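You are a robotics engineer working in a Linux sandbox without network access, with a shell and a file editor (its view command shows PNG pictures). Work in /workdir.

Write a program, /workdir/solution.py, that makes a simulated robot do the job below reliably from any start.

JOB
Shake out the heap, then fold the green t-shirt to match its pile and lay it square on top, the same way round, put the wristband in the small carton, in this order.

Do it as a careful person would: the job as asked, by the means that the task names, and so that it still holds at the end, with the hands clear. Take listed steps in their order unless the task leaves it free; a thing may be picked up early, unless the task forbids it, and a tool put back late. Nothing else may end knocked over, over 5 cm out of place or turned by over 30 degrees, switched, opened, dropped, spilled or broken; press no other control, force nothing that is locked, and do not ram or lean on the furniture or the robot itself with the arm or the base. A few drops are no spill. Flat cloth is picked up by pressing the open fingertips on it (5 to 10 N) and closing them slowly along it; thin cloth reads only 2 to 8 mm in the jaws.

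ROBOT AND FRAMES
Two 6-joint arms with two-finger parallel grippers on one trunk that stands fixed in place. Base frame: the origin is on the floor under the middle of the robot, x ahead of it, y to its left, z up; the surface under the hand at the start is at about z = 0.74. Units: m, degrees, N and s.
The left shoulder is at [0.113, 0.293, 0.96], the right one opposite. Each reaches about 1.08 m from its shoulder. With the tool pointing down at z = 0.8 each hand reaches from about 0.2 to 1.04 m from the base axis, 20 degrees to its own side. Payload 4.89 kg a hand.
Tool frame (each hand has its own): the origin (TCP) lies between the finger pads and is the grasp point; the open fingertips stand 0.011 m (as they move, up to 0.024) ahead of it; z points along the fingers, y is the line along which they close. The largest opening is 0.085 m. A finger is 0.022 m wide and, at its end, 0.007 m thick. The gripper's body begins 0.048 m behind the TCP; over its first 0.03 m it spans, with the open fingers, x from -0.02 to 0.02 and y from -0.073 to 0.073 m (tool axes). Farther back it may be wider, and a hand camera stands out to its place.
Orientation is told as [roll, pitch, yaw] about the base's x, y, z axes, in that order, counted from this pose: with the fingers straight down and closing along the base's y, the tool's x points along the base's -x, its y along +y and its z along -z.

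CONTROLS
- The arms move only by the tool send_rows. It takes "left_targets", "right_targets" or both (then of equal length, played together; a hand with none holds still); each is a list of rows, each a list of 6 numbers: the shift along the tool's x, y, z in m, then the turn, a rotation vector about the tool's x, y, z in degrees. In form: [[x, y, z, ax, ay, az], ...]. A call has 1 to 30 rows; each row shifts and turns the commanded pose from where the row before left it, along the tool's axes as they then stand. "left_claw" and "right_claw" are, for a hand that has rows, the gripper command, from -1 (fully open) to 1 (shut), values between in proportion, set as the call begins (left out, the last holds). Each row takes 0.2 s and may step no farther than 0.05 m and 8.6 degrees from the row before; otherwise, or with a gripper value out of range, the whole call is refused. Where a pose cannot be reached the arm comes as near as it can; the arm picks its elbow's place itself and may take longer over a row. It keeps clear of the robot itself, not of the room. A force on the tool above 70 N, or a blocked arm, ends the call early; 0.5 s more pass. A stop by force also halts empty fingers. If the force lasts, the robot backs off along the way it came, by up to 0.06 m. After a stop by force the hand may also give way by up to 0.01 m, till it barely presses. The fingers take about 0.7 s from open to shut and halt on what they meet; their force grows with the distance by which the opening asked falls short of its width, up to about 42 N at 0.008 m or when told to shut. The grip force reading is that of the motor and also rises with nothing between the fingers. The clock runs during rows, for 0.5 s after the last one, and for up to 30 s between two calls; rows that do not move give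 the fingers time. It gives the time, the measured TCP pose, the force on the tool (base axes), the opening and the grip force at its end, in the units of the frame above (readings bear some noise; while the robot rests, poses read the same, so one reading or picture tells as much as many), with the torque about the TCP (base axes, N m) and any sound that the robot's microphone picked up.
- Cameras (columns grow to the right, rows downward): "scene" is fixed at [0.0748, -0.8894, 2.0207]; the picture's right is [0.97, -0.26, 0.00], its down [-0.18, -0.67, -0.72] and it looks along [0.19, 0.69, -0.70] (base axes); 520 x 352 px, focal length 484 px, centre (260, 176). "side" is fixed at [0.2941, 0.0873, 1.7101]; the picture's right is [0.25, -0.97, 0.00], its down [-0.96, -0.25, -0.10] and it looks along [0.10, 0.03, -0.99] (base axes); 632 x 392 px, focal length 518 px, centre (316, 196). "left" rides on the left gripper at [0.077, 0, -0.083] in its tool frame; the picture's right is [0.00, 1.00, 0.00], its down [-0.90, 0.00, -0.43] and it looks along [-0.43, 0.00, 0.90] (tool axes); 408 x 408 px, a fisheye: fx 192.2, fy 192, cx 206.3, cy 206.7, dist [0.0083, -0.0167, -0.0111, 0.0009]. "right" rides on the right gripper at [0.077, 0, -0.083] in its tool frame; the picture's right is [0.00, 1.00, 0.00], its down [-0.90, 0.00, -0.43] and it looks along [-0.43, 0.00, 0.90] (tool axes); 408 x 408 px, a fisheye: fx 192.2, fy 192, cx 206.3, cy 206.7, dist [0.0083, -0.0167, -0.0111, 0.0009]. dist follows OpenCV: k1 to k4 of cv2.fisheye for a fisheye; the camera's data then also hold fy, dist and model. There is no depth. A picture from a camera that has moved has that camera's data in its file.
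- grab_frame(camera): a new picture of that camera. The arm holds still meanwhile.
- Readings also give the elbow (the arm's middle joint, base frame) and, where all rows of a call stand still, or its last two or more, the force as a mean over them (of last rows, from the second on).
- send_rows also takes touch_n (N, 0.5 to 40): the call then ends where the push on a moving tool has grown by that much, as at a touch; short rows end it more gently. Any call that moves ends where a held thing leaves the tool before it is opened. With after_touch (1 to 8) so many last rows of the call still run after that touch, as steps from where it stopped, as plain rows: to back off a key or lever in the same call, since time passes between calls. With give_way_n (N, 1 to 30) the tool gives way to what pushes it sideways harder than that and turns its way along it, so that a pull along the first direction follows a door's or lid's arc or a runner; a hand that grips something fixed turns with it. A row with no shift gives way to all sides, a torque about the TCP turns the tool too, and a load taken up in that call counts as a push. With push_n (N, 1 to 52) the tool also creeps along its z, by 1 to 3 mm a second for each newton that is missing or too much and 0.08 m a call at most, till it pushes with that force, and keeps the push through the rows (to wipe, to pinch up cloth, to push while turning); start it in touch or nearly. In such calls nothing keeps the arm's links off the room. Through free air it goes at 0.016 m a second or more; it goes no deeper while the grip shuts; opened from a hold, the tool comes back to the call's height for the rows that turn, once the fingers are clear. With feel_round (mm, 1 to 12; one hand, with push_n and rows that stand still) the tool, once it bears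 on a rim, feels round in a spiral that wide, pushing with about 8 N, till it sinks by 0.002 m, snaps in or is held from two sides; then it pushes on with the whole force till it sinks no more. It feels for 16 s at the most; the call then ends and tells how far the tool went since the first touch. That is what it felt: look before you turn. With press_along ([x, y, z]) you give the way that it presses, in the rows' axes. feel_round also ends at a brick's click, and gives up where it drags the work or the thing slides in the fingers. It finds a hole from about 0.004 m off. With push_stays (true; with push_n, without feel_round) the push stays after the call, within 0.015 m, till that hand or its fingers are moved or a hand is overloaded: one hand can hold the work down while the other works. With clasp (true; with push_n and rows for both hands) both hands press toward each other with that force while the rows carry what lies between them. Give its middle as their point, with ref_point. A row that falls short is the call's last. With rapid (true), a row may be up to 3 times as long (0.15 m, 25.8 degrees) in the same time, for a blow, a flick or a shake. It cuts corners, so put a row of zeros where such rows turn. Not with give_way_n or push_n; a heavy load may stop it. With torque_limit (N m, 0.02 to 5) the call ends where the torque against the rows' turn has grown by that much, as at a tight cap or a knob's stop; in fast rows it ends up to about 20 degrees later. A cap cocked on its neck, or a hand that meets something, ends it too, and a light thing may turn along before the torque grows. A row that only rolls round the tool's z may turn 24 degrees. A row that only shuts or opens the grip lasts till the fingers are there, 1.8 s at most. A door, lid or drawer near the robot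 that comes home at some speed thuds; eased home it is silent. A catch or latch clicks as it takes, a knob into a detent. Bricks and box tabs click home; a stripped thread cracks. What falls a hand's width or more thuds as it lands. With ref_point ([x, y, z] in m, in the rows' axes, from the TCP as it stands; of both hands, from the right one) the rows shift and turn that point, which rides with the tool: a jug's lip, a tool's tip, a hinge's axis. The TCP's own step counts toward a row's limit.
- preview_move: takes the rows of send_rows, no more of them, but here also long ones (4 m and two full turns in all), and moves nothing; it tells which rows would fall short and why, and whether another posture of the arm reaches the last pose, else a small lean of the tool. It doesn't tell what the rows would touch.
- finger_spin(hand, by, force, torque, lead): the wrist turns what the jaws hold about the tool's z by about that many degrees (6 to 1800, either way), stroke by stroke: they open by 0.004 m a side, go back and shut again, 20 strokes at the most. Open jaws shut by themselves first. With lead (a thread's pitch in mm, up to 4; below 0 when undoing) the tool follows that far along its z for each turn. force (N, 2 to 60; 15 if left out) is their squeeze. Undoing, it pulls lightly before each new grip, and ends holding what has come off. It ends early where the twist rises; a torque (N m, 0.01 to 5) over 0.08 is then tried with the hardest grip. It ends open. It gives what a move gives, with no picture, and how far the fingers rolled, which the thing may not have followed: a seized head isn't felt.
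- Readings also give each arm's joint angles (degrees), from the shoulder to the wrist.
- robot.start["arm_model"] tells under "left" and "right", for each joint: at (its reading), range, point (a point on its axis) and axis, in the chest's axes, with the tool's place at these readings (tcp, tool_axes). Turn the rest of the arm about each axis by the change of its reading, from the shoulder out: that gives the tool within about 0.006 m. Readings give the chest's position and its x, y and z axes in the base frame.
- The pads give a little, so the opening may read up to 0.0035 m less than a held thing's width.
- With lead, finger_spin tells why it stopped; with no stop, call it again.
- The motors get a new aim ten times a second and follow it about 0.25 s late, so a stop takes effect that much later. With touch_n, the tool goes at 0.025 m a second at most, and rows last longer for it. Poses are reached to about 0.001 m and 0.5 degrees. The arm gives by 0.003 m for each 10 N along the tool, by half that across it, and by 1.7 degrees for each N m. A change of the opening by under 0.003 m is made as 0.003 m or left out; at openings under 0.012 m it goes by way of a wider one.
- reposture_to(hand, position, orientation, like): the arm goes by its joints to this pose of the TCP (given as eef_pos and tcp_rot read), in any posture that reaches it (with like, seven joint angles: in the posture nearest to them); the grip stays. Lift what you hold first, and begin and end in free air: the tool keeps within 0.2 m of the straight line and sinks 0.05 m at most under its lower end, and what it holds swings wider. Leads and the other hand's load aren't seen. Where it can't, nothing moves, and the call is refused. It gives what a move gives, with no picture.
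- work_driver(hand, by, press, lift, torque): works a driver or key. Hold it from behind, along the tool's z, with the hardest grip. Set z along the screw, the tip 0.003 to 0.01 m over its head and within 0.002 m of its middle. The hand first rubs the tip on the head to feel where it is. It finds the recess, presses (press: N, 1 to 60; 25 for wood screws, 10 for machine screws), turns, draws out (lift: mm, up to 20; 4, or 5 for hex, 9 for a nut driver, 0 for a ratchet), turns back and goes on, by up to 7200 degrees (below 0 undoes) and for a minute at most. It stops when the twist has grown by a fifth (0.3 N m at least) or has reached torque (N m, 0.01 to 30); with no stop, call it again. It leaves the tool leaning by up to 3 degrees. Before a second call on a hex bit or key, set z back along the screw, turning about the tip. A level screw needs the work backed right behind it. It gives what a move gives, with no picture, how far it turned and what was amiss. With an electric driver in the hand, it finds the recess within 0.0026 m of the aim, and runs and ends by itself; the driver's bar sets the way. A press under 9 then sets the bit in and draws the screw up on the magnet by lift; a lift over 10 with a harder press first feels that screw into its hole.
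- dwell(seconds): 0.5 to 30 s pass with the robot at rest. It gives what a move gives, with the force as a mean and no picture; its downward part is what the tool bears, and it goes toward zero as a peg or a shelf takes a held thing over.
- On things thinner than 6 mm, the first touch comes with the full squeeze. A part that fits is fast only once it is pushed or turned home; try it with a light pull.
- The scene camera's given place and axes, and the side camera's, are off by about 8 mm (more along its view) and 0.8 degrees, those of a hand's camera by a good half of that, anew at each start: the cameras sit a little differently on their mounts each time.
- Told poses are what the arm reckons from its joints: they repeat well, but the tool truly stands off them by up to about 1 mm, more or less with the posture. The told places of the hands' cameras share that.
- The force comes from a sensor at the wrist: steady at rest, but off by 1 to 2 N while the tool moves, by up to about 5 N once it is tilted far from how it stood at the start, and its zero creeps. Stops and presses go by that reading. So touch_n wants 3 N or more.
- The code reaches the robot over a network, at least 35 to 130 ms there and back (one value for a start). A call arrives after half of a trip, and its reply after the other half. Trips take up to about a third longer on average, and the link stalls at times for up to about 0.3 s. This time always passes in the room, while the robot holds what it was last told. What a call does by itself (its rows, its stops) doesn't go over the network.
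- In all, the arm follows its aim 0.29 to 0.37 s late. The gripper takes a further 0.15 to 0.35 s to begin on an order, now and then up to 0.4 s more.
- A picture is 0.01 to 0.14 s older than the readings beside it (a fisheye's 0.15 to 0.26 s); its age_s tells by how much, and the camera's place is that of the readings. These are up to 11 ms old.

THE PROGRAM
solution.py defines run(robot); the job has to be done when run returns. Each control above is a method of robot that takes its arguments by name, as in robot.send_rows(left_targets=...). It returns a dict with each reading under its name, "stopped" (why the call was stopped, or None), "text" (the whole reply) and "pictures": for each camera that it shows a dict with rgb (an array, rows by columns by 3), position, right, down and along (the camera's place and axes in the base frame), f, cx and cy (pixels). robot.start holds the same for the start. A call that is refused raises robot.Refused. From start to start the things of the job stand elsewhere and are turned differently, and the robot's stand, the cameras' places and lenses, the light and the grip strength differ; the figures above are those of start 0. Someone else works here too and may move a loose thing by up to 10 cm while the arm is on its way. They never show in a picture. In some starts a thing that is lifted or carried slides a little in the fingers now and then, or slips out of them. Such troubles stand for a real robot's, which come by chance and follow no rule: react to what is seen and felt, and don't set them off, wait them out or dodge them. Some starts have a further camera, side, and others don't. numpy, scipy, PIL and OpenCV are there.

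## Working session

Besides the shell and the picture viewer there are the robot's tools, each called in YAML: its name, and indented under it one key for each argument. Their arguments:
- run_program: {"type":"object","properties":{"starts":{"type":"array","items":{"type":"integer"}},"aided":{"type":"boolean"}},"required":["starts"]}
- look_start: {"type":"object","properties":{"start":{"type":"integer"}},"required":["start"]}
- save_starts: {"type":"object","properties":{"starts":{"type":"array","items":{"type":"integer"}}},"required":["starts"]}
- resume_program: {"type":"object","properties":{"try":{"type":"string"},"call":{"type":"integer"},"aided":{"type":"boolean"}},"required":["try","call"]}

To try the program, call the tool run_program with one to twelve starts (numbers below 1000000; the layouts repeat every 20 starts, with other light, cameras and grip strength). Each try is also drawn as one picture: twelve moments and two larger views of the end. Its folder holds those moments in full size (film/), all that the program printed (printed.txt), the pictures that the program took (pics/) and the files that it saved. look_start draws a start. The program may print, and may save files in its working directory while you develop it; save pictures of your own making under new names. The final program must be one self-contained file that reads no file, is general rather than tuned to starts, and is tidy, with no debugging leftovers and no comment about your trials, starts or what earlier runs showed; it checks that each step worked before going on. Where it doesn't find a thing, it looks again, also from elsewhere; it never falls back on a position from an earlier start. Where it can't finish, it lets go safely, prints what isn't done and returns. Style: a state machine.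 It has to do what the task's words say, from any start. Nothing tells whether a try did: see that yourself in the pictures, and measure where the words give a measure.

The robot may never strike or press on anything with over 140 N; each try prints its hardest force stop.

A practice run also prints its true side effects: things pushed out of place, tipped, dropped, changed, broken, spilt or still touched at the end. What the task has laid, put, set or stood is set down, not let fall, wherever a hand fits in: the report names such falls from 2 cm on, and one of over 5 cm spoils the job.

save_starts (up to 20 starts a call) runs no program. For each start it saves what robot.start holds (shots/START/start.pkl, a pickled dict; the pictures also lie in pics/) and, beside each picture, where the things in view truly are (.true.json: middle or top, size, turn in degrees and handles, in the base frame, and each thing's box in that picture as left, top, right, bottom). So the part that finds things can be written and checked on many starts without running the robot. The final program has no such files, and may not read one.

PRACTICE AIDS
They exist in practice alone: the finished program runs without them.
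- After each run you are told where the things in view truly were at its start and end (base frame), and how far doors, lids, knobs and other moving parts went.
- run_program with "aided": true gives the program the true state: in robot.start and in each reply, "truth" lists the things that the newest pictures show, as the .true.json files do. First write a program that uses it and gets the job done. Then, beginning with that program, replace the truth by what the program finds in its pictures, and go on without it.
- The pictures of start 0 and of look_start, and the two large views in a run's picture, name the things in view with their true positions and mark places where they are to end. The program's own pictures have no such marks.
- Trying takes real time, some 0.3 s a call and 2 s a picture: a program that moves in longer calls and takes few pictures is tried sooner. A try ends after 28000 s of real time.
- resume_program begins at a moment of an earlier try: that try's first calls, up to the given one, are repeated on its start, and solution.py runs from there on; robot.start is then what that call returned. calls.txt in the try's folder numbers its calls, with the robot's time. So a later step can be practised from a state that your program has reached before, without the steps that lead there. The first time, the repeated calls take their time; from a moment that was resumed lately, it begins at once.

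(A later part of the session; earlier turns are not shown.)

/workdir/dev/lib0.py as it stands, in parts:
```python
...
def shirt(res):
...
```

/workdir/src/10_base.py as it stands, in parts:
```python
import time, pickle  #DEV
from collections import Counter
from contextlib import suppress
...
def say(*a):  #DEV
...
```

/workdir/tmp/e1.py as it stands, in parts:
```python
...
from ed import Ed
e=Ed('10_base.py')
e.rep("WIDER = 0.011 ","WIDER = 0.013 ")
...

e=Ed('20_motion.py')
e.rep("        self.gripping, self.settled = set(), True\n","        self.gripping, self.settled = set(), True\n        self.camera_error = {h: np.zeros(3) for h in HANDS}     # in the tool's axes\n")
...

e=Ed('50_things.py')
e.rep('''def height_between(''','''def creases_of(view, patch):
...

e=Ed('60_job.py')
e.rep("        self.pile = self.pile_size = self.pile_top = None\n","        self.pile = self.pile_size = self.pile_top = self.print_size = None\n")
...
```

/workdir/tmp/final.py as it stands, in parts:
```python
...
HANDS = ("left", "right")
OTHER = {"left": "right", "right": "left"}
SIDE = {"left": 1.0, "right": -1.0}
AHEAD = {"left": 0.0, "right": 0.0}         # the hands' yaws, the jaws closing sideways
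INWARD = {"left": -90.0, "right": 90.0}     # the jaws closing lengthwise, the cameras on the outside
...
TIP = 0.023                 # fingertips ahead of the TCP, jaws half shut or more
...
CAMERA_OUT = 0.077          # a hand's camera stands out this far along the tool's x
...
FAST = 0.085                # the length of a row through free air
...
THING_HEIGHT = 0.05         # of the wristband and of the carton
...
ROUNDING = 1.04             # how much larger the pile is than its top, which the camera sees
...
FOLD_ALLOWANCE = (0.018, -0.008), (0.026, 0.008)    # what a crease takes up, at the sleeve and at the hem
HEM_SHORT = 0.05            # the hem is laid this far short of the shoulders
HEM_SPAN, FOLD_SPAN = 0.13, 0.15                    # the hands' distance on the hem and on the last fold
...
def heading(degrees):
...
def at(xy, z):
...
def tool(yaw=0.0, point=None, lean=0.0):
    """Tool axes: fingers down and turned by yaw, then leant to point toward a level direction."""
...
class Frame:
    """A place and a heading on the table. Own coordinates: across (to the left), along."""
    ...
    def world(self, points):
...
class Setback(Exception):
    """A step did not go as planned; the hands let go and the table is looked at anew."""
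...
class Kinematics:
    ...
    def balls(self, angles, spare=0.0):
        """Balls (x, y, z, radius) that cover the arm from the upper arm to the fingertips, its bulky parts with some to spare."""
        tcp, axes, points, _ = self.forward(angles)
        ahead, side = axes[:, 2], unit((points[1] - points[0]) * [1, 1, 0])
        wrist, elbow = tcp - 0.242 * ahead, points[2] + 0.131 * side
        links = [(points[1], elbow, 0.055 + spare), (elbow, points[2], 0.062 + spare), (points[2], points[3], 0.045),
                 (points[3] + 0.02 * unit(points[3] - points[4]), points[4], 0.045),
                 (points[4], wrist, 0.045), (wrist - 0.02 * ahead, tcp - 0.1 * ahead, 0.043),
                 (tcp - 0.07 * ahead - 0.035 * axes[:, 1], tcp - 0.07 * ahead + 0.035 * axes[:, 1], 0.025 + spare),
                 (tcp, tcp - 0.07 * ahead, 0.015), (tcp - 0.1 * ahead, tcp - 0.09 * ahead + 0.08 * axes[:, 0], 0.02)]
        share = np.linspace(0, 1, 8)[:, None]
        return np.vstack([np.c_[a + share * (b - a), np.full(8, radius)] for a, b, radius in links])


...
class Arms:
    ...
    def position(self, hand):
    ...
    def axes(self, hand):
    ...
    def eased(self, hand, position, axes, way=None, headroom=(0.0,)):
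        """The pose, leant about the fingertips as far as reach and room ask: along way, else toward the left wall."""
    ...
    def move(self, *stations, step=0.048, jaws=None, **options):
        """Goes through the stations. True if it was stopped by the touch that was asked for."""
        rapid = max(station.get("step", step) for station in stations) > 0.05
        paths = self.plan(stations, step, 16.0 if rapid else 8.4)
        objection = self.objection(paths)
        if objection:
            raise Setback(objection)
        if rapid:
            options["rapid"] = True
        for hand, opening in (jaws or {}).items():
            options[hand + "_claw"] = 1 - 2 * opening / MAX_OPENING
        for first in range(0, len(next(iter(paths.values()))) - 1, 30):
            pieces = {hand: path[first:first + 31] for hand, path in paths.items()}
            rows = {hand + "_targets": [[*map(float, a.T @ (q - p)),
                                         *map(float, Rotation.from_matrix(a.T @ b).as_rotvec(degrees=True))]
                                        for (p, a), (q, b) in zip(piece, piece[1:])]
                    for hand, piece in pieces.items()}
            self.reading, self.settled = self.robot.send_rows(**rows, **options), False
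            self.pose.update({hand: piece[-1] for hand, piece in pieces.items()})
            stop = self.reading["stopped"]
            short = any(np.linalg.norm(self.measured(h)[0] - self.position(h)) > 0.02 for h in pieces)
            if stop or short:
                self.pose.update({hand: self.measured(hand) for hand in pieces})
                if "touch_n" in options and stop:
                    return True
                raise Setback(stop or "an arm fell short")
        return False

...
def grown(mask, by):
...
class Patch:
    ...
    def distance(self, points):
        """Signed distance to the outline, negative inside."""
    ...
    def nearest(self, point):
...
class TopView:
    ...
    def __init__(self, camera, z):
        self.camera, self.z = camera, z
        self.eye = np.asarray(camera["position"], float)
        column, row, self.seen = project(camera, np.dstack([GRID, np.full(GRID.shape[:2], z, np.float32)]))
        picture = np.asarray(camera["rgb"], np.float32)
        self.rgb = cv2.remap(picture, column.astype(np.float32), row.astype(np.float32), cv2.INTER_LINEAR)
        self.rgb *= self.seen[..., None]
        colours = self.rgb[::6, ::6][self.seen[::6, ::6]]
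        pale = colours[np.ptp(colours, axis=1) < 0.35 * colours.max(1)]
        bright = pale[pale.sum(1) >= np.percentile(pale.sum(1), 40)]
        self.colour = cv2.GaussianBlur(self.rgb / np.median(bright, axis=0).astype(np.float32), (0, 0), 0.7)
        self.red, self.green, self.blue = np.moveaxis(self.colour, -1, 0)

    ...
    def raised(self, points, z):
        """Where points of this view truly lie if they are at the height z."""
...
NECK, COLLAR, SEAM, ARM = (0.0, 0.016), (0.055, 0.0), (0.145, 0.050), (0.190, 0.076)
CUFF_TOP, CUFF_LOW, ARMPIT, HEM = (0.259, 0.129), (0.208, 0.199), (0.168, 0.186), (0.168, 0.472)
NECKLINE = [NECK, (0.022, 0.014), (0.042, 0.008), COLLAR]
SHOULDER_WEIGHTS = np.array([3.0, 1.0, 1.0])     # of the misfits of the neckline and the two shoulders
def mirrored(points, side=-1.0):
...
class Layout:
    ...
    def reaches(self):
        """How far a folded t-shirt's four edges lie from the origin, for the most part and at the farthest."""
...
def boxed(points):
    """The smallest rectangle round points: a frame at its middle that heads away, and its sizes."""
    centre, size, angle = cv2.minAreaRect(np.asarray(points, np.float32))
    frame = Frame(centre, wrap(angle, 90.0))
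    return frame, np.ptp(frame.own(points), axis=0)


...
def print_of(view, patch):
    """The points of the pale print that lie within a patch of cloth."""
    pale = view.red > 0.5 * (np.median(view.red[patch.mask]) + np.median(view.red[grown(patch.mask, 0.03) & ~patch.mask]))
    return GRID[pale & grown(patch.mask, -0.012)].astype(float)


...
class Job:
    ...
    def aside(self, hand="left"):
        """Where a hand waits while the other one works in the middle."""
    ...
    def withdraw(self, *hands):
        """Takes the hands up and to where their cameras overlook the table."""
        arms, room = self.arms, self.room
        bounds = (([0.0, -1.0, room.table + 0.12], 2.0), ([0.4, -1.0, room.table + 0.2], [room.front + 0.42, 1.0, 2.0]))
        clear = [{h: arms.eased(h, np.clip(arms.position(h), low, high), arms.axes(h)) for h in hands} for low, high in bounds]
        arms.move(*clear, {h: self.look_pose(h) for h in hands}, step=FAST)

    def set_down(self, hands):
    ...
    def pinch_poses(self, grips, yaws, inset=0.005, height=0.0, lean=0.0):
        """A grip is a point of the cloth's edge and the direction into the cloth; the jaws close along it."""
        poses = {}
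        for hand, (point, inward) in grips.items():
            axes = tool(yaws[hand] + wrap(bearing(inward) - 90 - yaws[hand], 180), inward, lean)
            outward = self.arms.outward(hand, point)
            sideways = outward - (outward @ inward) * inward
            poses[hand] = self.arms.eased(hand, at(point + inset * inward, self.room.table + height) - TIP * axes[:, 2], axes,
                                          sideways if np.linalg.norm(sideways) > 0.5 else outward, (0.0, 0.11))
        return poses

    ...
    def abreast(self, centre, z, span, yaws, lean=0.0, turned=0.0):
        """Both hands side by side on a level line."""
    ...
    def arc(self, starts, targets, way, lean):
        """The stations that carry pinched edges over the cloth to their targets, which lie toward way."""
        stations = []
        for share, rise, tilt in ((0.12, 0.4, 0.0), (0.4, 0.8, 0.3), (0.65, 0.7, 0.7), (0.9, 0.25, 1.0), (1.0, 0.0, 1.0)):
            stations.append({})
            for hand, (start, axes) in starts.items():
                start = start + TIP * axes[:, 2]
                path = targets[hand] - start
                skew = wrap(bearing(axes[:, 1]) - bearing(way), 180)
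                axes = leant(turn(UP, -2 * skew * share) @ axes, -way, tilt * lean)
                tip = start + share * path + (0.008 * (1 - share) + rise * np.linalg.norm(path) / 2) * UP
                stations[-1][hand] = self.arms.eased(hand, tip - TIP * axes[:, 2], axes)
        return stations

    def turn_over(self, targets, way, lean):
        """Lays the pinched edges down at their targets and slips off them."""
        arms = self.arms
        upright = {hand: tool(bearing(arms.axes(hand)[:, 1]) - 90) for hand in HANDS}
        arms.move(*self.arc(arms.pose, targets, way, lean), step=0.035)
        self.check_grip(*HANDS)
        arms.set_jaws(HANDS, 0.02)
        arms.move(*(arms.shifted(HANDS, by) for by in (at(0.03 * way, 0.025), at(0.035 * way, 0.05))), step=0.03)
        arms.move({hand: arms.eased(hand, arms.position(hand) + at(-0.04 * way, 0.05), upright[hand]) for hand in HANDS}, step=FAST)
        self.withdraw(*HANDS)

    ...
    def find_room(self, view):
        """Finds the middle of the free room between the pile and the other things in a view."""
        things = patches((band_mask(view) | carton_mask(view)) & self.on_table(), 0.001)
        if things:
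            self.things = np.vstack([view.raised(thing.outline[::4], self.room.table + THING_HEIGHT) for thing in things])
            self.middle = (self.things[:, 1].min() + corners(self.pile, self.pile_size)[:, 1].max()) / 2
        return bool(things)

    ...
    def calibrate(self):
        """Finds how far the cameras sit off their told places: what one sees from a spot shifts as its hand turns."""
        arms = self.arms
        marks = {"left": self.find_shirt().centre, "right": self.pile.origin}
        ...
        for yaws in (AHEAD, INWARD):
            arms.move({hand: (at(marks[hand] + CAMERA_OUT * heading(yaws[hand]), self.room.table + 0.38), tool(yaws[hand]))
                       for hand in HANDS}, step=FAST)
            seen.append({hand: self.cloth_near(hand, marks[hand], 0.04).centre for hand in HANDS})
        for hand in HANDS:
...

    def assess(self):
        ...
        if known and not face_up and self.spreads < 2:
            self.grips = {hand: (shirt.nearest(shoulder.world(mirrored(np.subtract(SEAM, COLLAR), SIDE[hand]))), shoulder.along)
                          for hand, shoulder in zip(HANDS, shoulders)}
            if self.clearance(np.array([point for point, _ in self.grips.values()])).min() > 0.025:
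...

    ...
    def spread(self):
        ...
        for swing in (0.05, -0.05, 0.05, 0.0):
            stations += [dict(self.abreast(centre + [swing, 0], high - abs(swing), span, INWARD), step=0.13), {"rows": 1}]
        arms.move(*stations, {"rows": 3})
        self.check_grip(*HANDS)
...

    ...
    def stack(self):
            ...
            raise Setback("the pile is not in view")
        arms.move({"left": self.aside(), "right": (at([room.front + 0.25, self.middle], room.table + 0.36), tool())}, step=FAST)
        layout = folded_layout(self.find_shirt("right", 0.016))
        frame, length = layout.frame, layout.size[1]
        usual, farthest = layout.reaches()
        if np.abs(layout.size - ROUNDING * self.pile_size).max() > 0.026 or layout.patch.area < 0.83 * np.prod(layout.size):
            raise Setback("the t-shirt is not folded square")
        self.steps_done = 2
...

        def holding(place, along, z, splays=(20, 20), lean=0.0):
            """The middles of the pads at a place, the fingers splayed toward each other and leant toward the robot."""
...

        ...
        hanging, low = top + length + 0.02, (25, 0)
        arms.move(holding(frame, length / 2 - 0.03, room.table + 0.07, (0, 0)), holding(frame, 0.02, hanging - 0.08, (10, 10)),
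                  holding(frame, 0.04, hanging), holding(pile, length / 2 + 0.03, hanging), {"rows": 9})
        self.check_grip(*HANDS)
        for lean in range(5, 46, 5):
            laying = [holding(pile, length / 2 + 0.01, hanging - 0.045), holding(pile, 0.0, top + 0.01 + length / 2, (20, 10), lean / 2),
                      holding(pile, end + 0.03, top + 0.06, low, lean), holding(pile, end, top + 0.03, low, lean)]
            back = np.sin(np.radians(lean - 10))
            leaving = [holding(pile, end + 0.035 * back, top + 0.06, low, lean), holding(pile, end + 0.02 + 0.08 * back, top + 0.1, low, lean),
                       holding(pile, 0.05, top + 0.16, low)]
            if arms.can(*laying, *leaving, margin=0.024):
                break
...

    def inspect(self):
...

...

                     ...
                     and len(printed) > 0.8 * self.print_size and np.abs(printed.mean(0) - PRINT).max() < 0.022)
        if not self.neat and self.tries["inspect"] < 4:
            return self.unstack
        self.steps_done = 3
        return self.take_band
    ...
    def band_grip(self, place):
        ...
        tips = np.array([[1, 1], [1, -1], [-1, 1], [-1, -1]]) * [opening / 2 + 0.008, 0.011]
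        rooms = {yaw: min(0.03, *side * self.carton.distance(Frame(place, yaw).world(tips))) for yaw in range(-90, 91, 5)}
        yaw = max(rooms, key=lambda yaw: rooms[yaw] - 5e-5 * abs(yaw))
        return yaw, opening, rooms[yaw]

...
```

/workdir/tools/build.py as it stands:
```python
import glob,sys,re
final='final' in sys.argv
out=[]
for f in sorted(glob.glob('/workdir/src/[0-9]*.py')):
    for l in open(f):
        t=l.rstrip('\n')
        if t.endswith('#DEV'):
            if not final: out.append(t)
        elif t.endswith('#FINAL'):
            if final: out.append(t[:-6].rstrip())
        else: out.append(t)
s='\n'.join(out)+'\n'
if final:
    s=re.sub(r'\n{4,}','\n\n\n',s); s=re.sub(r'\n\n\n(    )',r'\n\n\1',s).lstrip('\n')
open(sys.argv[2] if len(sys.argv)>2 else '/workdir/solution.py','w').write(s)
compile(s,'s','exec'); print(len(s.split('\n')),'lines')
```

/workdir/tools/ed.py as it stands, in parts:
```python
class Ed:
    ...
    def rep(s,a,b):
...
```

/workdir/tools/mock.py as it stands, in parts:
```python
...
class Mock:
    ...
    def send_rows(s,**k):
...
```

```bash
cd /workdir; python - <<'E'
import sys; sys.path.insert(0,'tools')
from ed import Ed
e=Ed('10_base.py')
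e.rep('import time, pickle  #DEV\n','''"""Shakes out a heaped t-shirt, folds it, lays it on its pile and then puts the wristband in the carton.

The t-shirt is shaken and drawn out until it lies on its face, spread by its shoulders, folded at both
sides and across, and turned onto the pile so that its collar and print come up. All places come from
the hands' cameras. Job is the state machine; a step that fails lets go and has the table looked at anew.
"""
import time, pickle  #DEV
''')
e.rep('OTHER = {"left": "right", "right": "left"}\n','')
e=Ed('20_motion.py')
e.rep('"""Balls (x, y, z, radius) that cover the arm from the upper arm to the fingertips, its bulky parts with some to spare."""','"""Balls (x, y, z, radius) that cover the arm down to the fingertips, its bulky parts with some to spare."""')
e.rep('''            self.reading, self.settled = self.robot.send_rows(**rows, **options), False
''','''            try:
                self.reading, self.settled = self.robot.send_rows(**rows, **options), False
            except self.robot.Refused as refusal:
                raise Setback(str(refusal)) from refusal
''')
e=Ed('30_vision.py')
e.rep("        self.camera, self.z = camera, z\n        self.eye = np.asarray(camera[\"position\"], float)\n","        self.eye, self.z = np.asarray(camera[\"position\"], float), z\n")
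e=Ed('40_shirt.py')
e.rep("CUFF_TOP, CUFF_LOW, ARMPIT, HEM = (0.259, 0.129), (0.208, 0.199), (0.168, 0.186), (0.168, 0.472)\n","CUFF_TOP, CUFF_LOW, HEM = (0.259, 0.129), (0.208, 0.199), (0.168, 0.472)\nARMPIT = (0.168, 0.186)  #DEV\n")
e=Ed('50_things.py')
e.rep("centre, size, angle = cv2.minAreaRect","centre, _, angle = cv2.minAreaRect")
e.rep("""    pale = view.red > 0.5 * (np.median(view.red[patch.mask]) + np.median(view.red[grown(patch.mask, 0.03) & ~patch.mask]))
""","""    around = grown(patch.mask, 0.03) & ~patch.mask
    pale = view.red > 0.5 * (np.median(view.red[patch.mask]) + np.median(view.red[around]))
""")
e=Ed('60_job.py')
e.rep("""        bounds = (([0.0, -1.0, room.table + 0.12], 2.0), ([0.4, -1.0, room.table + 0.2], [room.front + 0.42, 1.0, 2.0]))
        clear = [{h: arms.eased(h, np.clip(arms.position(h), low, high), arms.axes(h)) for h in hands} for low, high in bounds]
""","""        bounds = (([0.0, -1.0, room.table + 0.12], 2.0), ([0.4, -1.0, room.table + 0.2], [room.front + 0.42, 1.0, 2.0]))
        clear = [{h: arms.eased(h, np.clip(arms.position(h), low, high), arms.axes(h)) for h in hands}
                 for low, high in bounds]
""")
e.rep("""            poses[hand] = self.arms.eased(hand, at(point + inset * inward, self.room.table + height) - TIP * axes[:, 2], axes,
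                                          sideways if np.linalg.norm(sideways) > 0.5 else outward, (0.0, 0.11))
""","""            tips = at(point + inset * inward, self.room.table + height)
            poses[hand] = self.arms.eased(hand, tips - TIP * axes[:, 2], axes,
                                          sideways if np.linalg.norm(sideways) > 0.5 else outward, (0.0, 0.11))
""")
e.rep("((0.12, 0.4, 0.0), (0.4, 0.8, 0.3), (0.65, 0.7, 0.7), (0.9, 0.25, 1.0), (1.0, 0.0, 1.0)):","ARC:")
e.rep("""        arms.move({hand: arms.eased(hand, arms.position(hand) + at(-0.04 * way, 0.05), upright[hand]) for hand in HANDS}, step=FAST)
""","""        up = at(-0.04 * way, 0.05)
        arms.move({hand: arms.eased(hand, arms.position(hand) + up, upright[hand]) for hand in HANDS}, step=FAST)
""")
e.rep("""            self.things = np.vstack([view.raised(thing.outline[::4], self.room.table + THING_HEIGHT) for thing in things])
""","""            outlines = np.vstack([thing.outline[::4] for thing in things])
            self.things = view.raised(outlines, self.room.table + THING_HEIGHT)
""")
e.rep("""            arms.move({hand: (at(marks[hand] + CAMERA_OUT * heading(yaws[hand]), self.room.table + 0.38), tool(yaws[hand]))
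                       for hand in HANDS}, step=FAST)
""","""            arms.move({hand: (at(marks[hand] + CAMERA_OUT * heading(yaw), self.room.table + 0.38), tool(yaw))
                       for hand, yaw in yaws.items()}, step=FAST)
""")
e.rep("""            self.grips = {hand: (shirt.nearest(shoulder.world(mirrored(np.subtract(SEAM, COLLAR), SIDE[hand]))), shoulder.along)
""","""            seam = np.subtract(SEAM, COLLAR)
            self.grips = {hand: (shirt.nearest(shoulder.world(mirrored(seam, SIDE[hand]))), shoulder.along)
""")
e.rep("""            stations += [dict(self.abreast(centre + [swing, 0], high - abs(swing), span, INWARD), step=0.13), {"rows": 1}]
""","""            swung = self.abreast(centre + [swing, 0], high - abs(swing), span, INWARD)
            stations += [dict(swung, step=0.13), {"rows": 1}]
""")
e.rep("""        arms.move({"left": self.aside(), "right": (at([room.front + 0.25, self.middle], room.table + 0.36), tool())}, step=FAST)
""","""        above = at([room.front + 0.25, self.middle], room.table + 0.36)
        arms.move({"left": self.aside(), "right": (above, tool())}, step=FAST)
""")
e.rep("        usual, farthest = layout.reaches()\n        say(\"sticks\"","        usual, farthest = layout.reaches()  #DEV\n        say(\"sticks\"")
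e.rep("""        if np.abs(layout.size - ROUNDING * self.pile_size).max() > 0.026 or layout.patch.area < 0.83 * np.prod(layout.size):
""","""        excess = layout.size - ROUNDING * self.pile_size
        if np.abs(excess).max() > 0.026 or layout.patch.area < 0.83 * np.prod(layout.size):
""")
e.rep("""        arms.move(holding(frame, length / 2 - 0.03, room.table + 0.07, (0, 0)), holding(frame, 0.02, hanging - 0.08, (10, 10)),
                  holding(frame, 0.04, hanging), holding(pile, length / 2 + 0.03, hanging), {"rows": 9})
""","""        arms.move(holding(frame, length / 2 - 0.03, room.table + 0.07, (0, 0)),
                  holding(frame, 0.02, hanging - 0.08, (10, 10)), holding(frame, 0.04, hanging),
                  holding(pile, length / 2 + 0.03, hanging), {"rows": 9})
""")
e.rep("""            laying = [holding(pile, length / 2 + 0.01, hanging - 0.045), holding(pile, 0.0, top + 0.01 + length / 2, (20, 10), lean / 2),
                      holding(pile, end + 0.03, top + 0.06, low, lean), holding(pile, end, top + 0.03, low, lean)]
""","""            laying = [holding(pile, length / 2 + 0.01, hanging - 0.045),
                      holding(pile, 0.0, top + 0.01 + length / 2, (20, 10), lean / 2),
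                      holding(pile, end + 0.03, top + 0.06, low, lean),
                      holding(pile, end, top + 0.03, low, lean)]
""")
e.rep("""            leaving = [holding(pile, end + 0.035 * back, top + 0.06, low, lean), holding(pile, end + 0.02 + 0.08 * back, top + 0.1, low, lean),
""","""            leaving = [holding(pile, end + 0.035 * back, top + 0.06, low, lean),
                       holding(pile, end + 0.02 + 0.08 * back, top + 0.1, low, lean),
""")
e.rep("""        rooms = {yaw: min(0.03, *side * self.carton.distance(Frame(place, yaw).world(tips))) for yaw in range(-90, 91, 5)}
""","""        rooms = {yaw: min(0.03, *side * self.carton.distance(Frame(place, yaw).world(tips)))
                 for yaw in range(-90, 91, 5)}
""")
e.rep("""        if not self.neat and self.tries["inspect"] < 4:
""","""        if not self.neat and self.tries["inspect"] < 4:
            print("inspect: the t-shirt does not lie neatly on the pile and is done again")
""")
e=Ed('10_base.py')
e.rep("HEM_SHORT = ","ARC = (0.12, 0.4, 0.0), (0.4, 0.8, 0.3), (0.65, 0.7, 0.7), (0.9, 0.25, 1.0), (1.0, 0.0, 1.0)    # way, rise, lean\nHEM_SHORT = ")
E
grep -n "\.camera\b" src/*.py tools/*.py tmp/*.py | head; grep -n "Refused" tools/mock.py; python tools/build.py; python tmp/t14.py | cut -c1-150; python tmp/dry2.py; python tools/build.py final tmp/final.py;  awk 'length>120 {print NR": "length": "$0}' tmp/final.py; sed -n 1,50p tmp/final.py
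```

```text
tmp/final.py:405:        self.camera, self.z = camera, z
tmp/t18.py:13:    print(s,height_between(A,B,corners(fr,0.8*size)).__round__(3),'print shift',(out[1][2]-out[0][2]).round(4),'box',(out[1][0].origin-fr.origin).round(4),size.round(3),out[1][1].round(3),A.eye.round(3),B.eye.round(3),A.camera.get('age_s'))
8:    class Refused(Exception): pass
1364 lines
[np.float64(0.04)] (40, 3, [0.56, 0.01, 1.15]) 0.18 -0.04 (0.35, -0.429) 3 0 ok ["hands ('left', 'right') 45", "hands ('right', 'left') 45", 'lean 30'
[np.float64(0.04)] (40, 3, [0.56, 0.01, 1.15]) 0.18 -0.04 (0.363, -0.447) 7 0 ok ["hands ('left', 'right') 45", "hands ('right', 'left') 45", 'lean 25
[np.float64(0.04)] (40, 3, [0.56, 0.01, 1.15]) 0.23 -0.045 (0.41, -0.46) 7 0 ok ["hands ('left', 'right') 45", "hands ('right', 'left') 45", 'lean 10'
[np.float64(0.04)] (40, 3, [0.56, 0.01, 1.15]) 0.18 -0.04 (0.365, -0.44) -5 0 ok ["hands ('left', 'right') 45", "hands ('right', 'left') 45", 'lean 20
[np.float64(0.04)] (40, 3, [0.56, 0.01, 1.15]) 0.18 -0.04 (0.365, -0.44) 10 0 ok ["hands ('left', 'right') 45", "hands ('right', 'left') 45", 'lean 25
[np.float64(0.04)] (40, 3, [0.56, 0.04, 1.15]) 0.23 -0.01 (0.44, -0.42) 26 0 ok ["hands ('left', 'right') 45", "hands ('right', 'left') 45", 'lean 10'
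[np.float64(0.04)] (40, 3, [0.56, 0.01, 1.15]) 0.23 -0.04 (0.445, -0.455) -8 0 ok ["hands ('left', 'right') 45", "hands ('right', 'left') 45", 'lean 5
[np.float64(0.04)] (35, 7, [0.36, 0.02, 0.78]) 0.285 -0.04 (0.475, -0.46) 0 0 ok ["hands ('left', 'right') 45", "hands ('right', 'left') 45", 'lean 5'
[np.float64(0.04)] (34, 7, [0.36, 0.12, 0.78]) 0.285 0.055 (0.475, -0.35) 0 0 ok ["hands ('left', 'right') 45", "hands ('right', 'left') 45", 'lean 5'
[np.float64(0.029)] (11, 3, [0.44, 0.01, 0.83]) 0.285 0.055 (0.475, -0.35) 0 5 ok ["hands ('left', 'right') 45", "hands ('right', 'left') 45", 'lean 5
[np.float64(0.023)] (23, 3, [0.74, -0.1, 0.82]) 0.285 -0.04 (0.475, -0.46) 0 -5 ok ["hands ('left', 'right') 45", "hands ('right', 'left') 45", 'lean 
(0.314, 0.281) (0.472, 0.359) ok [2. 4. 0.]
(0.317, 0.339) (0.454, 0.364) ok [2. 5. 0.]
(0.22, 0.29) (0.432, 0.293) ok [13. 15.  2.]
(0.26, 0.4) (0.37, 0.36) ok [ 2. 20.  0.]
(0.38, 0.408) (0.533, 0.443) ok [0. 0. 0.]
(0.32, 0.43) (0.5, 0.45) ok [-0. 10. -0.]
(0.36, 0.24) (0.38, 0.34) ok [ 0.  0. 80.]
(0.44, 0.32) (0.65, 0.33) ok [ 0.  0. -0.]
(0.3, 0.2) (0.335, 0.3) ok [ 0.  0. 45.]
1269 lines
"""Shakes out a heaped t-shirt, folds it, lays it on its pile and then puts the wristband in the carton.

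The t-shirt is shaken and drawn out until it lies on its face, spread by its shoulders, folded at both
sides and across, and turned onto the pile so that its collar and print come up. All places come from
the hands' cameras. Job is the state machine; a step that fails lets go and has the table looked at anew.
"""
from collections import Counter
from contextlib import suppress

import cv2
import numpy as np
from scipy import ndimage
from scipy.spatial.transform import Rotation

HANDS = ("left", "right")
SIDE = {"left": 1.0, "right": -1.0}
AHEAD = {"left": 0.0, "right": 0.0}         # the hands' yaws, the jaws closing sideways
INWARD = {"left": -90.0, "right": 90.0}     # the jaws closing lengthwise, the cameras on the outside
UP = np.array([0.0, 0.0, 1.0])
TOOL_DOWN = np.diag([-1.0, 1.0, -1.0])
MAX_OPENING = 0.085
TIP = 0.023                 # fingertips ahead of the TCP, jaws half shut or more
SHUT_TIP = 0.0245
CAMERA_OUT = 0.077          # a hand's camera stands out this far along the tool's x
GIVE = 0.0003               # the arm's give along the tool, m per N
PINCH = 0.045               # the opening from which an edge of cloth is pinched
TAUT = 2.0                  # the pull at which cloth counts as taut, N
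FAST = 0.085                # the length of a row through free air
TABLE_DEPTH = 0.80
SHELF_DEPTH, SHELF_HEIGHT = 0.25, 0.56      # the shelf on the far wall, over the table
FREE_BEHIND = 0.24          # free room behind the robot's middle
THING_HEIGHT = 0.05         # of the wristband and of the carton
LEAST_PILE = 0.04           # the height of two folded t-shirts
ROUNDING = 1.04             # how much larger the pile is than its top, which the camera sees
WIDER = 0.013               # the creases lie this far outside the pile's top, as the cloth narrows when it is carried
TAPER = 2.0                 # the sides are folded in further toward the hem, which so stays hidden, degrees
FOLD_ALLOWANCE = (0.018, -0.008), (0.026, 0.008)    # what a crease takes up, at the sleeve and at the hem
ARC = (0.12, 0.4, 0.0), (0.4, 0.8, 0.3), (0.65, 0.7, 0.7), (0.9, 0.25, 1.0), (1.0, 0.0, 1.0)    # way, rise, lean
HEM_SHORT = 0.05            # the hem is laid this far short of the shoulders
HEM_SPAN, FOLD_SPAN = 0.13, 0.15                    # the hands' distance on the hem and on the last fold
FOLD_PINCH = dict(opening=PINCH, inset=0.015, height=0.0055, lean=20, least=0.0055)     # takes all layers
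FOLD_HELD = 0.019           # how far within the last fold the pads hold it
SETTLING = 0.004, 1.5       # a t-shirt that is let go shifts to the right and turns clockwise by this much
PRINT = (0.0, -0.03)        # the middle of the print on a folded t-shirt
PATIENCE = {"assess": 70, "shake": 28, "pull_apart": 28, "spread": 28, "fold_side": 16}  # else 8 entries a state
STEPS = ("shaking out the heap", "folding the t-shirt", "laying it on its pile", "putting the wristband in the carton")


# ------------------------------------------------------------------ geometry
```

```bash
cd /workdir; python tools/build.py final; cp -r src tmp/src_035; grep -c "DEV" solution.py
```

```text
1269 lines
0
```

run_program:
  starts: [160,161,162,163,164,165,166,167,168,169,170,171]
  aided: false

```text
start 160: the program ran to its end; ended at 247 s after 137 calls; force stops 0; side effects: none; picture: runs/035_start160/film.png
truly, at the start (base frame, m): green t-shirt middle [0.455, -0.018, 0.777], its own corners (two of the hem, then the upper outer ends) [[0.443, 0.05, 0.742], [0.473, 0.005, 0.742], [0.465, -0.129, 0.741], [0.392, -0.004, 0.745]], the middle of its top edge [0.448, -0.052, 0.797], 16% lying open; wristband middle [0.353, 0.311, 0.765], turned -90.0 degrees; band carton top [0.466, 0.366, 0.744], turned -90.0 degrees; small carton middle [0.466, 0.366, 0.765], turned -90.0 degrees
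truly, at the end (base frame, m): green t-shirt middle [0.433, -0.451, 0.796], its own corners (two of the hem, then the upper outer ends) [[0.505, -0.42, 0.785], [0.5, -0.515, 0.794], [0.494, -0.461, 0.785], [0.458, -0.471, 0.799]], the middle of its top edge [0.574, -0.464, 0.775], 31% lying open; wristband middle [0.466, 0.366, 0.769], turned -89.0 degrees; band carton top [0.466, 0.366, 0.744], turned -90.0 degrees; folded green t-shirt middle [0.444, -0.455, 0.771], turned -98.0 degrees; folded green t-shirt middle [0.454, -0.459, 0.75], turned -101.0 degrees
Done.

start 161: the program ran to its end; ended at 231 s after 135 calls; force stops 0; side effects: none; picture: runs/035_start161/film.png
truly, at the start (base frame, m): green t-shirt middle [0.455, -0.018, 0.777], its own corners (two of the hem, then the upper outer ends) [[0.443, 0.05, 0.742], [0.473, 0.005, 0.742], [0.465, -0.129, 0.741], [0.392, -0.004, 0.745]], the middle of its top edge [0.448, -0.052, 0.797], 16% lying open; wristband middle [0.364, 0.278, 0.765], turned -113.0 degrees; band carton top [0.516, 0.341, 0.744], turned -110.0 degrees; small carton middle [0.516, 0.341, 0.765], turned -110.0 degrees
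truly, at the end (base frame, m): green t-shirt middle [0.41, -0.433, 0.796], its own corners (two of the hem, then the upper outer ends) [[0.481, -0.378, 0.792], [0.506, -0.451, 0.797], [0.451, -0.401, 0.787], [0.468, -0.414, 0.789]], the middle of its top edge [0.537, -0.415, 0.783], 28% lying open; wristband middle [0.517, 0.346, 0.769], turned -131.0 degrees; band carton top [0.516, 0.341, 0.744], turned -110.0 degrees; folded green t-shirt middle [0.425, -0.43, 0.771], turned -75.0 degrees; folded green t-shirt middle [0.435, -0.417, 0.75], turned -78.0 degrees
Done.

start 162: the program ran to its end; ended at 240 s after 137 calls; force stops 0; side effects: none; picture: runs/035_start162/film.png
truly, at the start (base frame, m): green t-shirt middle [0.505, -0.018, 0.777], its own corners (two of the hem, then the upper outer ends) [[0.493, 0.05, 0.742], [0.523, 0.005, 0.742], [0.515, -0.129, 0.741], [0.442, -0.004, 0.745]], the middle of its top edge [0.498, -0.052, 0.797], 16% lying open; wristband middle [0.443, 0.319, 0.765], turned -102.0 degrees; band carton top [0.557, 0.323, 0.744], turned -104.0 degrees; small carton middle [0.557, 0.323, 0.765], turned -104.0 degrees
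truly, at the end (base frame, m): green t-shirt middle [0.46, -0.449, 0.796], its own corners (two of the hem, then the upper outer ends) [[0.534, -0.391, 0.789], [0.56, -0.485, 0.786], [0.495, -0.412, 0.798], [0.527, -0.461, 0.804]], the middle of its top edge [0.591, -0.445, 0.783], 28% lying open; wristband middle [0.557, 0.324, 0.769], turned -116.0 degrees; band carton top [0.556, 0.324, 0.744], turned -104.0 degrees; folded green t-shirt middle [0.473, -0.447, 0.771], turned -81.0 degrees; folded green t-shirt middle [0.484, -0.435, 0.75], turned -83.0 degrees
Done.

start 163: the program ran to its end; ended at 615 s after 311 calls; force stops 0; side effects: none; picture: runs/035_start163/film.png
truly, at the start (base frame, m): green t-shirt middle [0.475, -0.042, 0.777], its own corners (two of the hem, then the upper outer ends) [[0.487, -0.11, 0.742], [0.457, -0.065, 0.742], [0.465, 0.069, 0.741], [0.538, -0.056, 0.745]], the middle of its top edge [0.482, -0.008, 0.797], 16% lying open; wristband middle [0.331, 0.339, 0.765], turned -94.0 degrees; band carton top [0.493, 0.296, 0.744], turned -70.0 degrees; small carton middle [0.493, 0.296, 0.765], turned -70.0 degrees
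truly, at the end (base frame, m): green t-shirt middle [0.386, -0.429, 0.796], its own corners (two of the hem, then the upper outer ends) [[0.476, -0.365, 0.79], [0.477, -0.478, 0.788], [0.434, -0.429, 0.787], [0.438, -0.422, 0.807]], the middle of its top edge [0.518, -0.425, 0.776], 30% lying open; wristband middle [0.493, 0.294, 0.769], turned -74.0 degrees; band carton top [0.493, 0.296, 0.744], turned -70.0 degrees; folded green t-shirt middle [0.392, -0.433, 0.771], turned -90.0 degrees; folded green t-shirt middle [0.401, -0.43, 0.75], turned -93.0 degrees
inspect: the t-shirt does not lie neatly on the pile and is done again
Done.

start 164: the program ran to its end; ended at 242 s after 137 calls; force stops 0; side effects: none; picture: runs/035_start164/film.png
truly, at the start (base frame, m): green t-shirt middle [0.455, -0.018, 0.777], its own corners (two of the hem, then the upper outer ends) [[0.443, 0.05, 0.742], [0.473, 0.005, 0.742], [0.465, -0.129, 0.741], [0.392, -0.004, 0.745]], the middle of its top edge [0.448, -0.052, 0.797], 16% lying open; wristband middle [0.363, 0.336, 0.765], turned -88.0 degrees; band carton top [0.49, 0.327, 0.744], turned -83.0 degrees; small carton middle [0.49, 0.327, 0.765], turned -83.0 degrees
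truly, at the end (base frame, m): green t-shirt middle [0.389, -0.444, 0.796], its own corners (two of the hem, then the upper outer ends) [[0.465, -0.392, 0.788], [0.481, -0.484, 0.784], [0.412, -0.415, 0.8], [0.46, -0.474, 0.806]], the middle of its top edge [0.525, -0.458, 0.782], 28% lying open; wristband middle [0.491, 0.331, 0.769], turned -80.0 degrees; band carton top [0.49, 0.327, 0.744], turned -83.0 degrees; folded green t-shirt middle [0.402, -0.443, 0.771], turned -90.0 degrees; folded green t-shirt middle [0.411, -0.441, 0.75], turned -93.0 degrees
Done.

start 165: the program ran to its end; ended at 242 s after 137 calls; force stops 0; side effects: none; picture: runs/035_start165/film.png
truly, at the start (base frame, m): green t-shirt middle [0.405, -0.018, 0.777], its own corners (two of the hem, then the upper outer ends) [[0.393, 0.05, 0.742], [0.423, 0.005, 0.742], [0.415, -0.129, 0.741], [0.342, -0.004, 0.745]], the middle of its top edge [0.398, -0.052, 0.797], 16% lying open; wristband middle [0.314, 0.281, 0.765], turned -94.0 degrees; band carton top [0.472, 0.359, 0.744], turned -110.0 degrees; small carton middle [0.472, 0.359, 0.765], turned -110.0 degrees
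truly, at the end (base frame, m): green t-shirt middle [0.354, -0.446, 0.797], its own corners (two of the hem, then the upper outer ends) [[0.425, -0.38, 0.793], [0.445, -0.471, 0.785], [0.388, -0.419, 0.795], [0.407, -0.394, 0.797]], the middle of its top edge [0.49, -0.435, 0.774], 28% lying open; wristband middle [0.473, 0.361, 0.769], turned -115.0 degrees; band carton top [0.472, 0.359, 0.744], turned -110.0 degrees; folded green t-shirt middle [0.363, -0.447, 0.771], turned -83.0 degrees; folded green t-shirt middle [0.375, -0.437, 0.75], turned -86.0 degrees
Done.

start 166: the program ran to its end; ended at 243 s after 138 calls; force stops 0; side effects: none; picture: runs/035_start166/film.png
truly, at the start (base frame, m): green t-shirt middle [0.456, -0.04, 0.775], its own corners (two of the hem, then the upper outer ends) [[0.537, -0.045, 0.742], [0.461, -0.063, 0.741], [0.439, 0.058, 0.741], [0.517, -0.113, 0.743]], the middle of its top edge [0.365, 0.013, 0.741], 17% lying open; wristband middle [0.317, 0.339, 0.765], turned -106.0 degrees; band carton top [0.454, 0.364, 0.744], turned -90.0 degrees; small carton middle [0.454, 0.364, 0.765], turned -90.0 degrees
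truly, at the end (base frame, m): green t-shirt middle [0.399, -0.451, 0.795], its own corners (two of the hem, then the upper outer ends) [[0.466, -0.39, 0.794], [0.491, -0.479, 0.786], [0.438, -0.407, 0.798], [0.469, -0.48, 0.808]], the middle of its top edge [0.528, -0.426, 0.783], 29% lying open; wristband middle [0.455, 0.365, 0.769], turned -107.0 degrees; band carton top [0.454, 0.364, 0.744], turned -90.0 degrees; folded green t-shirt middle [0.411, -0.452, 0.771], turned -83.0 degrees; folded green t-shirt middle [0.423, -0.443, 0.75], turned -86.0 degrees
Done.

start 167: the program ran to its end; ended at 300 s after 169 calls; force stops 0; side effects: none; picture: runs/035_start167/film.png
truly, at the start (base frame, m): green t-shirt middle [0.474, -0.02, 0.775], its own corners (two of the hem, then the upper outer ends) [[0.393, -0.015, 0.742], [0.469, 0.003, 0.741], [0.491, -0.118, 0.741], [0.413, 0.053, 0.743]], the middle of its top edge [0.565, -0.073, 0.741], 17% lying open; wristband middle [0.341, 0.287, 0.765], turned -93.0 degrees; band carton top [0.465, 0.31, 0.744], turned -95.0 degrees; small carton middle [0.465, 0.31, 0.765], turned -95.0 degrees
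truly, at the end (base frame, m): green t-shirt middle [0.427, -0.43, 0.796], its own corners (two of the hem, then the upper outer ends) [[0.488, -0.361, 0.787], [0.523, -0.418, 0.793], [0.47, -0.397, 0.786], [0.468, -0.404, 0.797]], the middle of its top edge [0.547, -0.372, 0.776], 30% lying open; wristband middle [0.464, 0.314, 0.769], turned -99.0 degrees; band carton top [0.465, 0.31, 0.744], turned -95.0 degrees; folded green t-shirt middle [0.435, -0.426, 0.771], turned -64.0 degrees; folded green t-shirt middle [0.442, -0.417, 0.75], turned -67.0 degrees
Done.

start 168: the program ran to its end; ended at 246 s after 138 calls; force stops 0; side effects: none; picture: runs/035_start168/film.png
truly, at the start (base frame, m): green t-shirt middle [0.455, -0.018, 0.777], its own corners (two of the hem, then the upper outer ends) [[0.443, 0.05, 0.742], [0.473, 0.006, 0.742], [0.465, -0.129, 0.741], [0.392, -0.004, 0.745]], the middle of its top edge [0.448, -0.052, 0.797], 16% lying open; wristband middle [0.342, 0.277, 0.765], turned -105.0 degrees; band carton top [0.484, 0.363, 0.744], turned -71.0 degrees; small carton middle [0.484, 0.363, 0.765], turned -71.0 degrees
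truly, at the end (base frame, m): green t-shirt middle [0.394, -0.452, 0.796], its own corners (two of the hem, then the upper outer ends) [[0.475, -0.408, 0.792], [0.492, -0.509, 0.784], [0.442, -0.429, 0.791], [0.432, -0.449, 0.804]], the middle of its top edge [0.532, -0.465, 0.775], 30% lying open; wristband middle [0.484, 0.365, 0.769], turned -89.0 degrees; band carton top [0.484, 0.363, 0.744], turned -71.0 degrees; folded green t-shirt middle [0.405, -0.454, 0.771], turned -93.0 degrees; folded green t-shirt middle [0.414, -0.454, 0.75], turned -96.0 degrees
Done.

start 169: the program ran to its end; ended at 232 s after 138 calls; force stops 0; side effects: none; picture: runs/035_start169/film.png
truly, at the start (base frame, m): green t-shirt middle [0.474, -0.02, 0.775], its own corners (two of the hem, then the upper outer ends) [[0.393, -0.015, 0.742], [0.469, 0.003, 0.741], [0.491, -0.118, 0.741], [0.413, 0.053, 0.743]], the middle of its top edge [0.565, -0.073, 0.741], 17% lying open; wristband middle [0.358, 0.327, 0.765], turned -85.0 degrees; band carton top [0.456, 0.303, 0.744], turned -86.0 degrees; small carton middle [0.456, 0.303, 0.765], turned -86.0 degrees
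truly, at the end (base frame, m): green t-shirt middle [0.414, -0.436, 0.797], its own corners (two of the hem, then the upper outer ends) [[0.482, -0.422, 0.785], [0.484, -0.508, 0.789], [0.468, -0.446, 0.789], [0.441, -0.453, 0.807]], the middle of its top edge [0.552, -0.459, 0.775], 29% lying open; wristband middle [0.456, 0.302, 0.769], turned -80.0 degrees; band carton top [0.456, 0.303, 0.744], turned -86.0 degrees; folded green t-shirt middle [0.426, -0.437, 0.771], turned -102.0 degrees; folded green t-shirt middle [0.435, -0.44, 0.75], turned -105.0 degrees
Done.

start 170: the program ran to its end; ended at 496 s after 253 calls; force stops 0; side effects: none; picture: runs/035_start170/film.png
truly, at the start (base frame, m): green t-shirt middle [0.474, -0.02, 0.775], its own corners (two of the hem, then the upper outer ends) [[0.393, -0.015, 0.742], [0.469, 0.003, 0.741], [0.491, -0.118, 0.741], [0.413, 0.053, 0.743]], the middle of its top edge [0.565, -0.073, 0.741], 17% lying open; wristband middle [0.32, 0.301, 0.765], turned -91.0 degrees; band carton top [0.501, 0.357, 0.744], turned -61.0 degrees; small carton middle [0.501, 0.357, 0.765], turned -61.0 degrees
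truly, at the end (base frame, m): green t-shirt middle [0.398, -0.461, 0.798], its own corners (two of the hem, then the upper outer ends) [[0.471, -0.397, 0.789], [0.503, -0.497, 0.797], [0.418, -0.445, 0.801], [0.464, -0.476, 0.81]], the middle of its top edge [0.529, -0.451, 0.784], 28% lying open; wristband middle [0.503, 0.354, 0.769], turned -64.0 degrees; band carton top [0.501, 0.357, 0.744], turned -61.0 degrees; folded green t-shirt middle [0.411, -0.461, 0.771], turned -83.0 degrees; folded green t-shirt middle [0.424, -0.452, 0.75], turned -86.0 degrees
Done.

start 171: the program ran to its end; ended at 241 s after 137 calls; force stops 0; side effects: none; picture: runs/035_start171/film.png
truly, at the start (base frame, m): green t-shirt middle [0.456, -0.04, 0.775], its own corners (two of the hem, then the upper outer ends) [[0.537, -0.045, 0.742], [0.461, -0.063, 0.741], [0.439, 0.058, 0.741], [0.517, -0.113, 0.743]], the middle of its top edge [0.365, 0.013, 0.741], 17% lying open; wristband middle [0.339, 0.307, 0.765], turned -69.0 degrees; band carton top [0.515, 0.293, 0.744], turned -86.0 degrees; small carton middle [0.515, 0.293, 0.765], turned -86.0 degrees
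truly, at the end (base frame, m): green t-shirt middle [0.399, -0.451, 0.796], its own corners (two of the hem, then the upper outer ends) [[0.462, -0.393, 0.791], [0.498, -0.507, 0.795], [0.445, -0.428, 0.788], [0.468, -0.471, 0.797]], the middle of its top edge [0.534, -0.457, 0.769], 30% lying open; wristband middle [0.513, 0.293, 0.769], turned -68.0 degrees; band carton top [0.514, 0.293, 0.744], turned -86.0 degrees; folded green t-shirt middle [0.404, -0.451, 0.771], turned -91.0 degrees; folded green t-shirt middle [0.413, -0.449, 0.75], turned -94.0 degrees
Done.
```

```bash
cd /workdir; ls runs/035_start160 runs/035_start160/film; ls runs/035_start160/pics | tail -12; cat runs/035_start160/printed.txt; tail -5 runs/035_start160/calls.txt | cut -c1-200; cat tmp/t33.py; head -20 tools/mock.py
```

```text
runs/035_start160:
calls.txt
film
film.png
pics
printed.txt
solution.py

runs/035_start160/film:
00_0s.png
01_19s.png
02_39s.png
03_52s.png
04_70s.png
05_92s.png
06_111s.png
07_135s.png
08_162s.png
09_181s.png
10_214s.png
11_247s.png
145_left.json
145_left.png
146_left.json
146_left.png
149_left.json
149_left.png
157_left.json
157_left.png
165_left.json
165_left.png
166_left.json
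166_left.png
Done.
133 242.8 s send_rows
134 243.9 s dwell
135 244.0 s grab_frame
136 244.2 s grab_frame
137 247.0 s send_rows
# pile yaw estimates and smoothness of stacks on saved pictures
import sys,os,glob,pickle,re; sys.path.insert(0,'/workdir/tools')
from mock import *
from montage import montage
globals().update(G)
os.chdir('/workdir/tmp/mock'); ims=[];lab=[]; errs=[]
for run in sys.argv[1:]:
  for d in sorted(glob.glob(f'/workdir/runs/{run}_*'),key=lambda d:int(d.split('start')[1])):
    L=open(d+'/log.txt').read().split('\n'); S=[(k,l.split()[1],int(l.split()[-1])) for k,l in enumerate(L) if l.startswith('==')]
    P=dict(zip([int(l.split()[0]) for l in open(d+'/calls.txt') if 'grab_frame' in l],[f for f in sorted(glob.glob(d+'/pics/*.png')) if '/000_' not in f]))
    for i,(k,n,c) in enumerate(S):
        if n!='inspect': continue
        key=pickle.load(open(d+'/ck_%03d.pkl'%c,'rb')); tag=d.split('/')[-1].replace('start','')
        T=next((l for l in L[k:] if l.startswith('TRUE')),None)
        if not T: continue
        yaw=float(T.split('] ')[1].split()[0])
        cs=S[i-1][2]; f0=P[min(x for x in P if x>cs)]; f1=P[min(x for x in P if x>c)]
        m=Mock(10,[f0,f1]); J=Job(m); vars(J.room).update(key[3]); vars(J).update({k: Frame(*v[1:]) if isinstance(v, tuple) and isinstance(v[0], str) else v for k, v in key[4].items()})
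        J.arms.picture=lambda h,fs=[f0,f1]:load(fs.pop(0))
        v=J.look('right',J.pile_top-J.room.table); p=min(patches(v.cloth(),0.03),key=lambda p:np.linalg.norm(p.centre-J.pile.origin))
        fr,size=boxed(p.outline); lay=Layout(p,fr); a=np.linspace(-0.08,0.08,17)
        near=fr.angle-np.degrees(np.arctan(np.polyfit(a,[lay.end(x,-1) for x in a],1)[0]))
        mid=centred(p,fr,np.linspace(-0.08,0.08,17)).frame.angle
        pr=fr.own(print_of(v,p)); tx=pr[pr[:,1]<pr[:,1].min()+0.022]; text=fr.angle-np.degrees(np.arctan(np.polyfit(tx[:,0],tx[:,1],1)[0]))
        errs.append([fr.angle-yaw,near-yaw,mid-yaw,text-yaw])
        v=J.look('right',J.pile_top-J.room.table+0.02); p=min(patches(v.cloth(),0.03),key=lambda p:np.linalg.norm(p.centre-J.pile.origin))
        pr2=J.pile.own(print_of(v,p))
        g=v.green; dark=1-g/np.maximum(cv2.morphologyEx(np.minimum(g,np.median(g[p.mask])),cv2.MORPH_CLOSE,disc(0.01)),1e-3)
        own=J.pile.own(GRID); reg=grown(p.mask,-0.012)&(own[...,1]<0.055)
        print(tag,np.round(errs[-1],1),'print',len(pr),len(pr2),np.ptp(pr,axis=0).round(3),np.ptp(pr2,axis=0).round(3) if len(pr2) else '','dark',[(dark[reg]>t).sum() for t in (0.1,0.15,0.2,0.3)])
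        im=np.clip(v.colour[:,:,::-1]*200,0,255).astype('u1').copy(); im[reg&(dark>0.15)]=(0,0,255)
        u,w=to_cell(J.pile.origin).astype(int); ims.append(cv2.resize(im[w-80:w+80,u-80:u+80],None,fx=1.5,fy=1.5)); lab.append(tag)
print(np.mean(errs,0).round(2),np.std(errs,0).round(2))
cv2.imwrite('/workdir/tmp/m.png',montage(ims,8,lab))
# kinematic mock robot: replays given pictures
import sys,pickle,os,numpy as np
sys.path.insert(0,'/workdir/tools')
from cam import load
from scipy.spatial.transform import Rotation as Rot
G={}; exec(open('/workdir/solution.py').read(),G)
class Mock:
    class Refused(Exception): pass
    def __init__(s,layout,pics):
        s.start=pickle.load(open(f'/workdir/shots/{layout}/start.pkl','rb')); s.r={k:v for k,v in s.start.items() if k!='pictures'}
        s.A=G['Arms'](s,G['Room']()); s.pose=dict(s.A.pose); s.q={h:s.A.angles(h) for h in G['HANDS']}; s.pics=list(pics); s.t=0
    def reply(s,stop=None):
        for h in s.pose:
            p,R=s.pose[h]; s.r[h+'_eef_pos']=p.tolist(); s.r[h+'_tcp_rot']=Rot.from_matrix(R@G['TOOL_DOWN']).as_euler('xyz',degrees=True).tolist()
            q=s.q[h]; s.r[h+'_joint angles']=[q[0],q[1],0,*q[2:]]
        s.r['time_s']=s.t; s.r['stopped']=stop; s.r['text']=''; return dict(s.r)
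    def send_rows(s,**k):
        stop=None; track={h:[s.q[h]] for h in s.pose}
        for h in s.pose:
            rows=k.get(h+'_targets')
```

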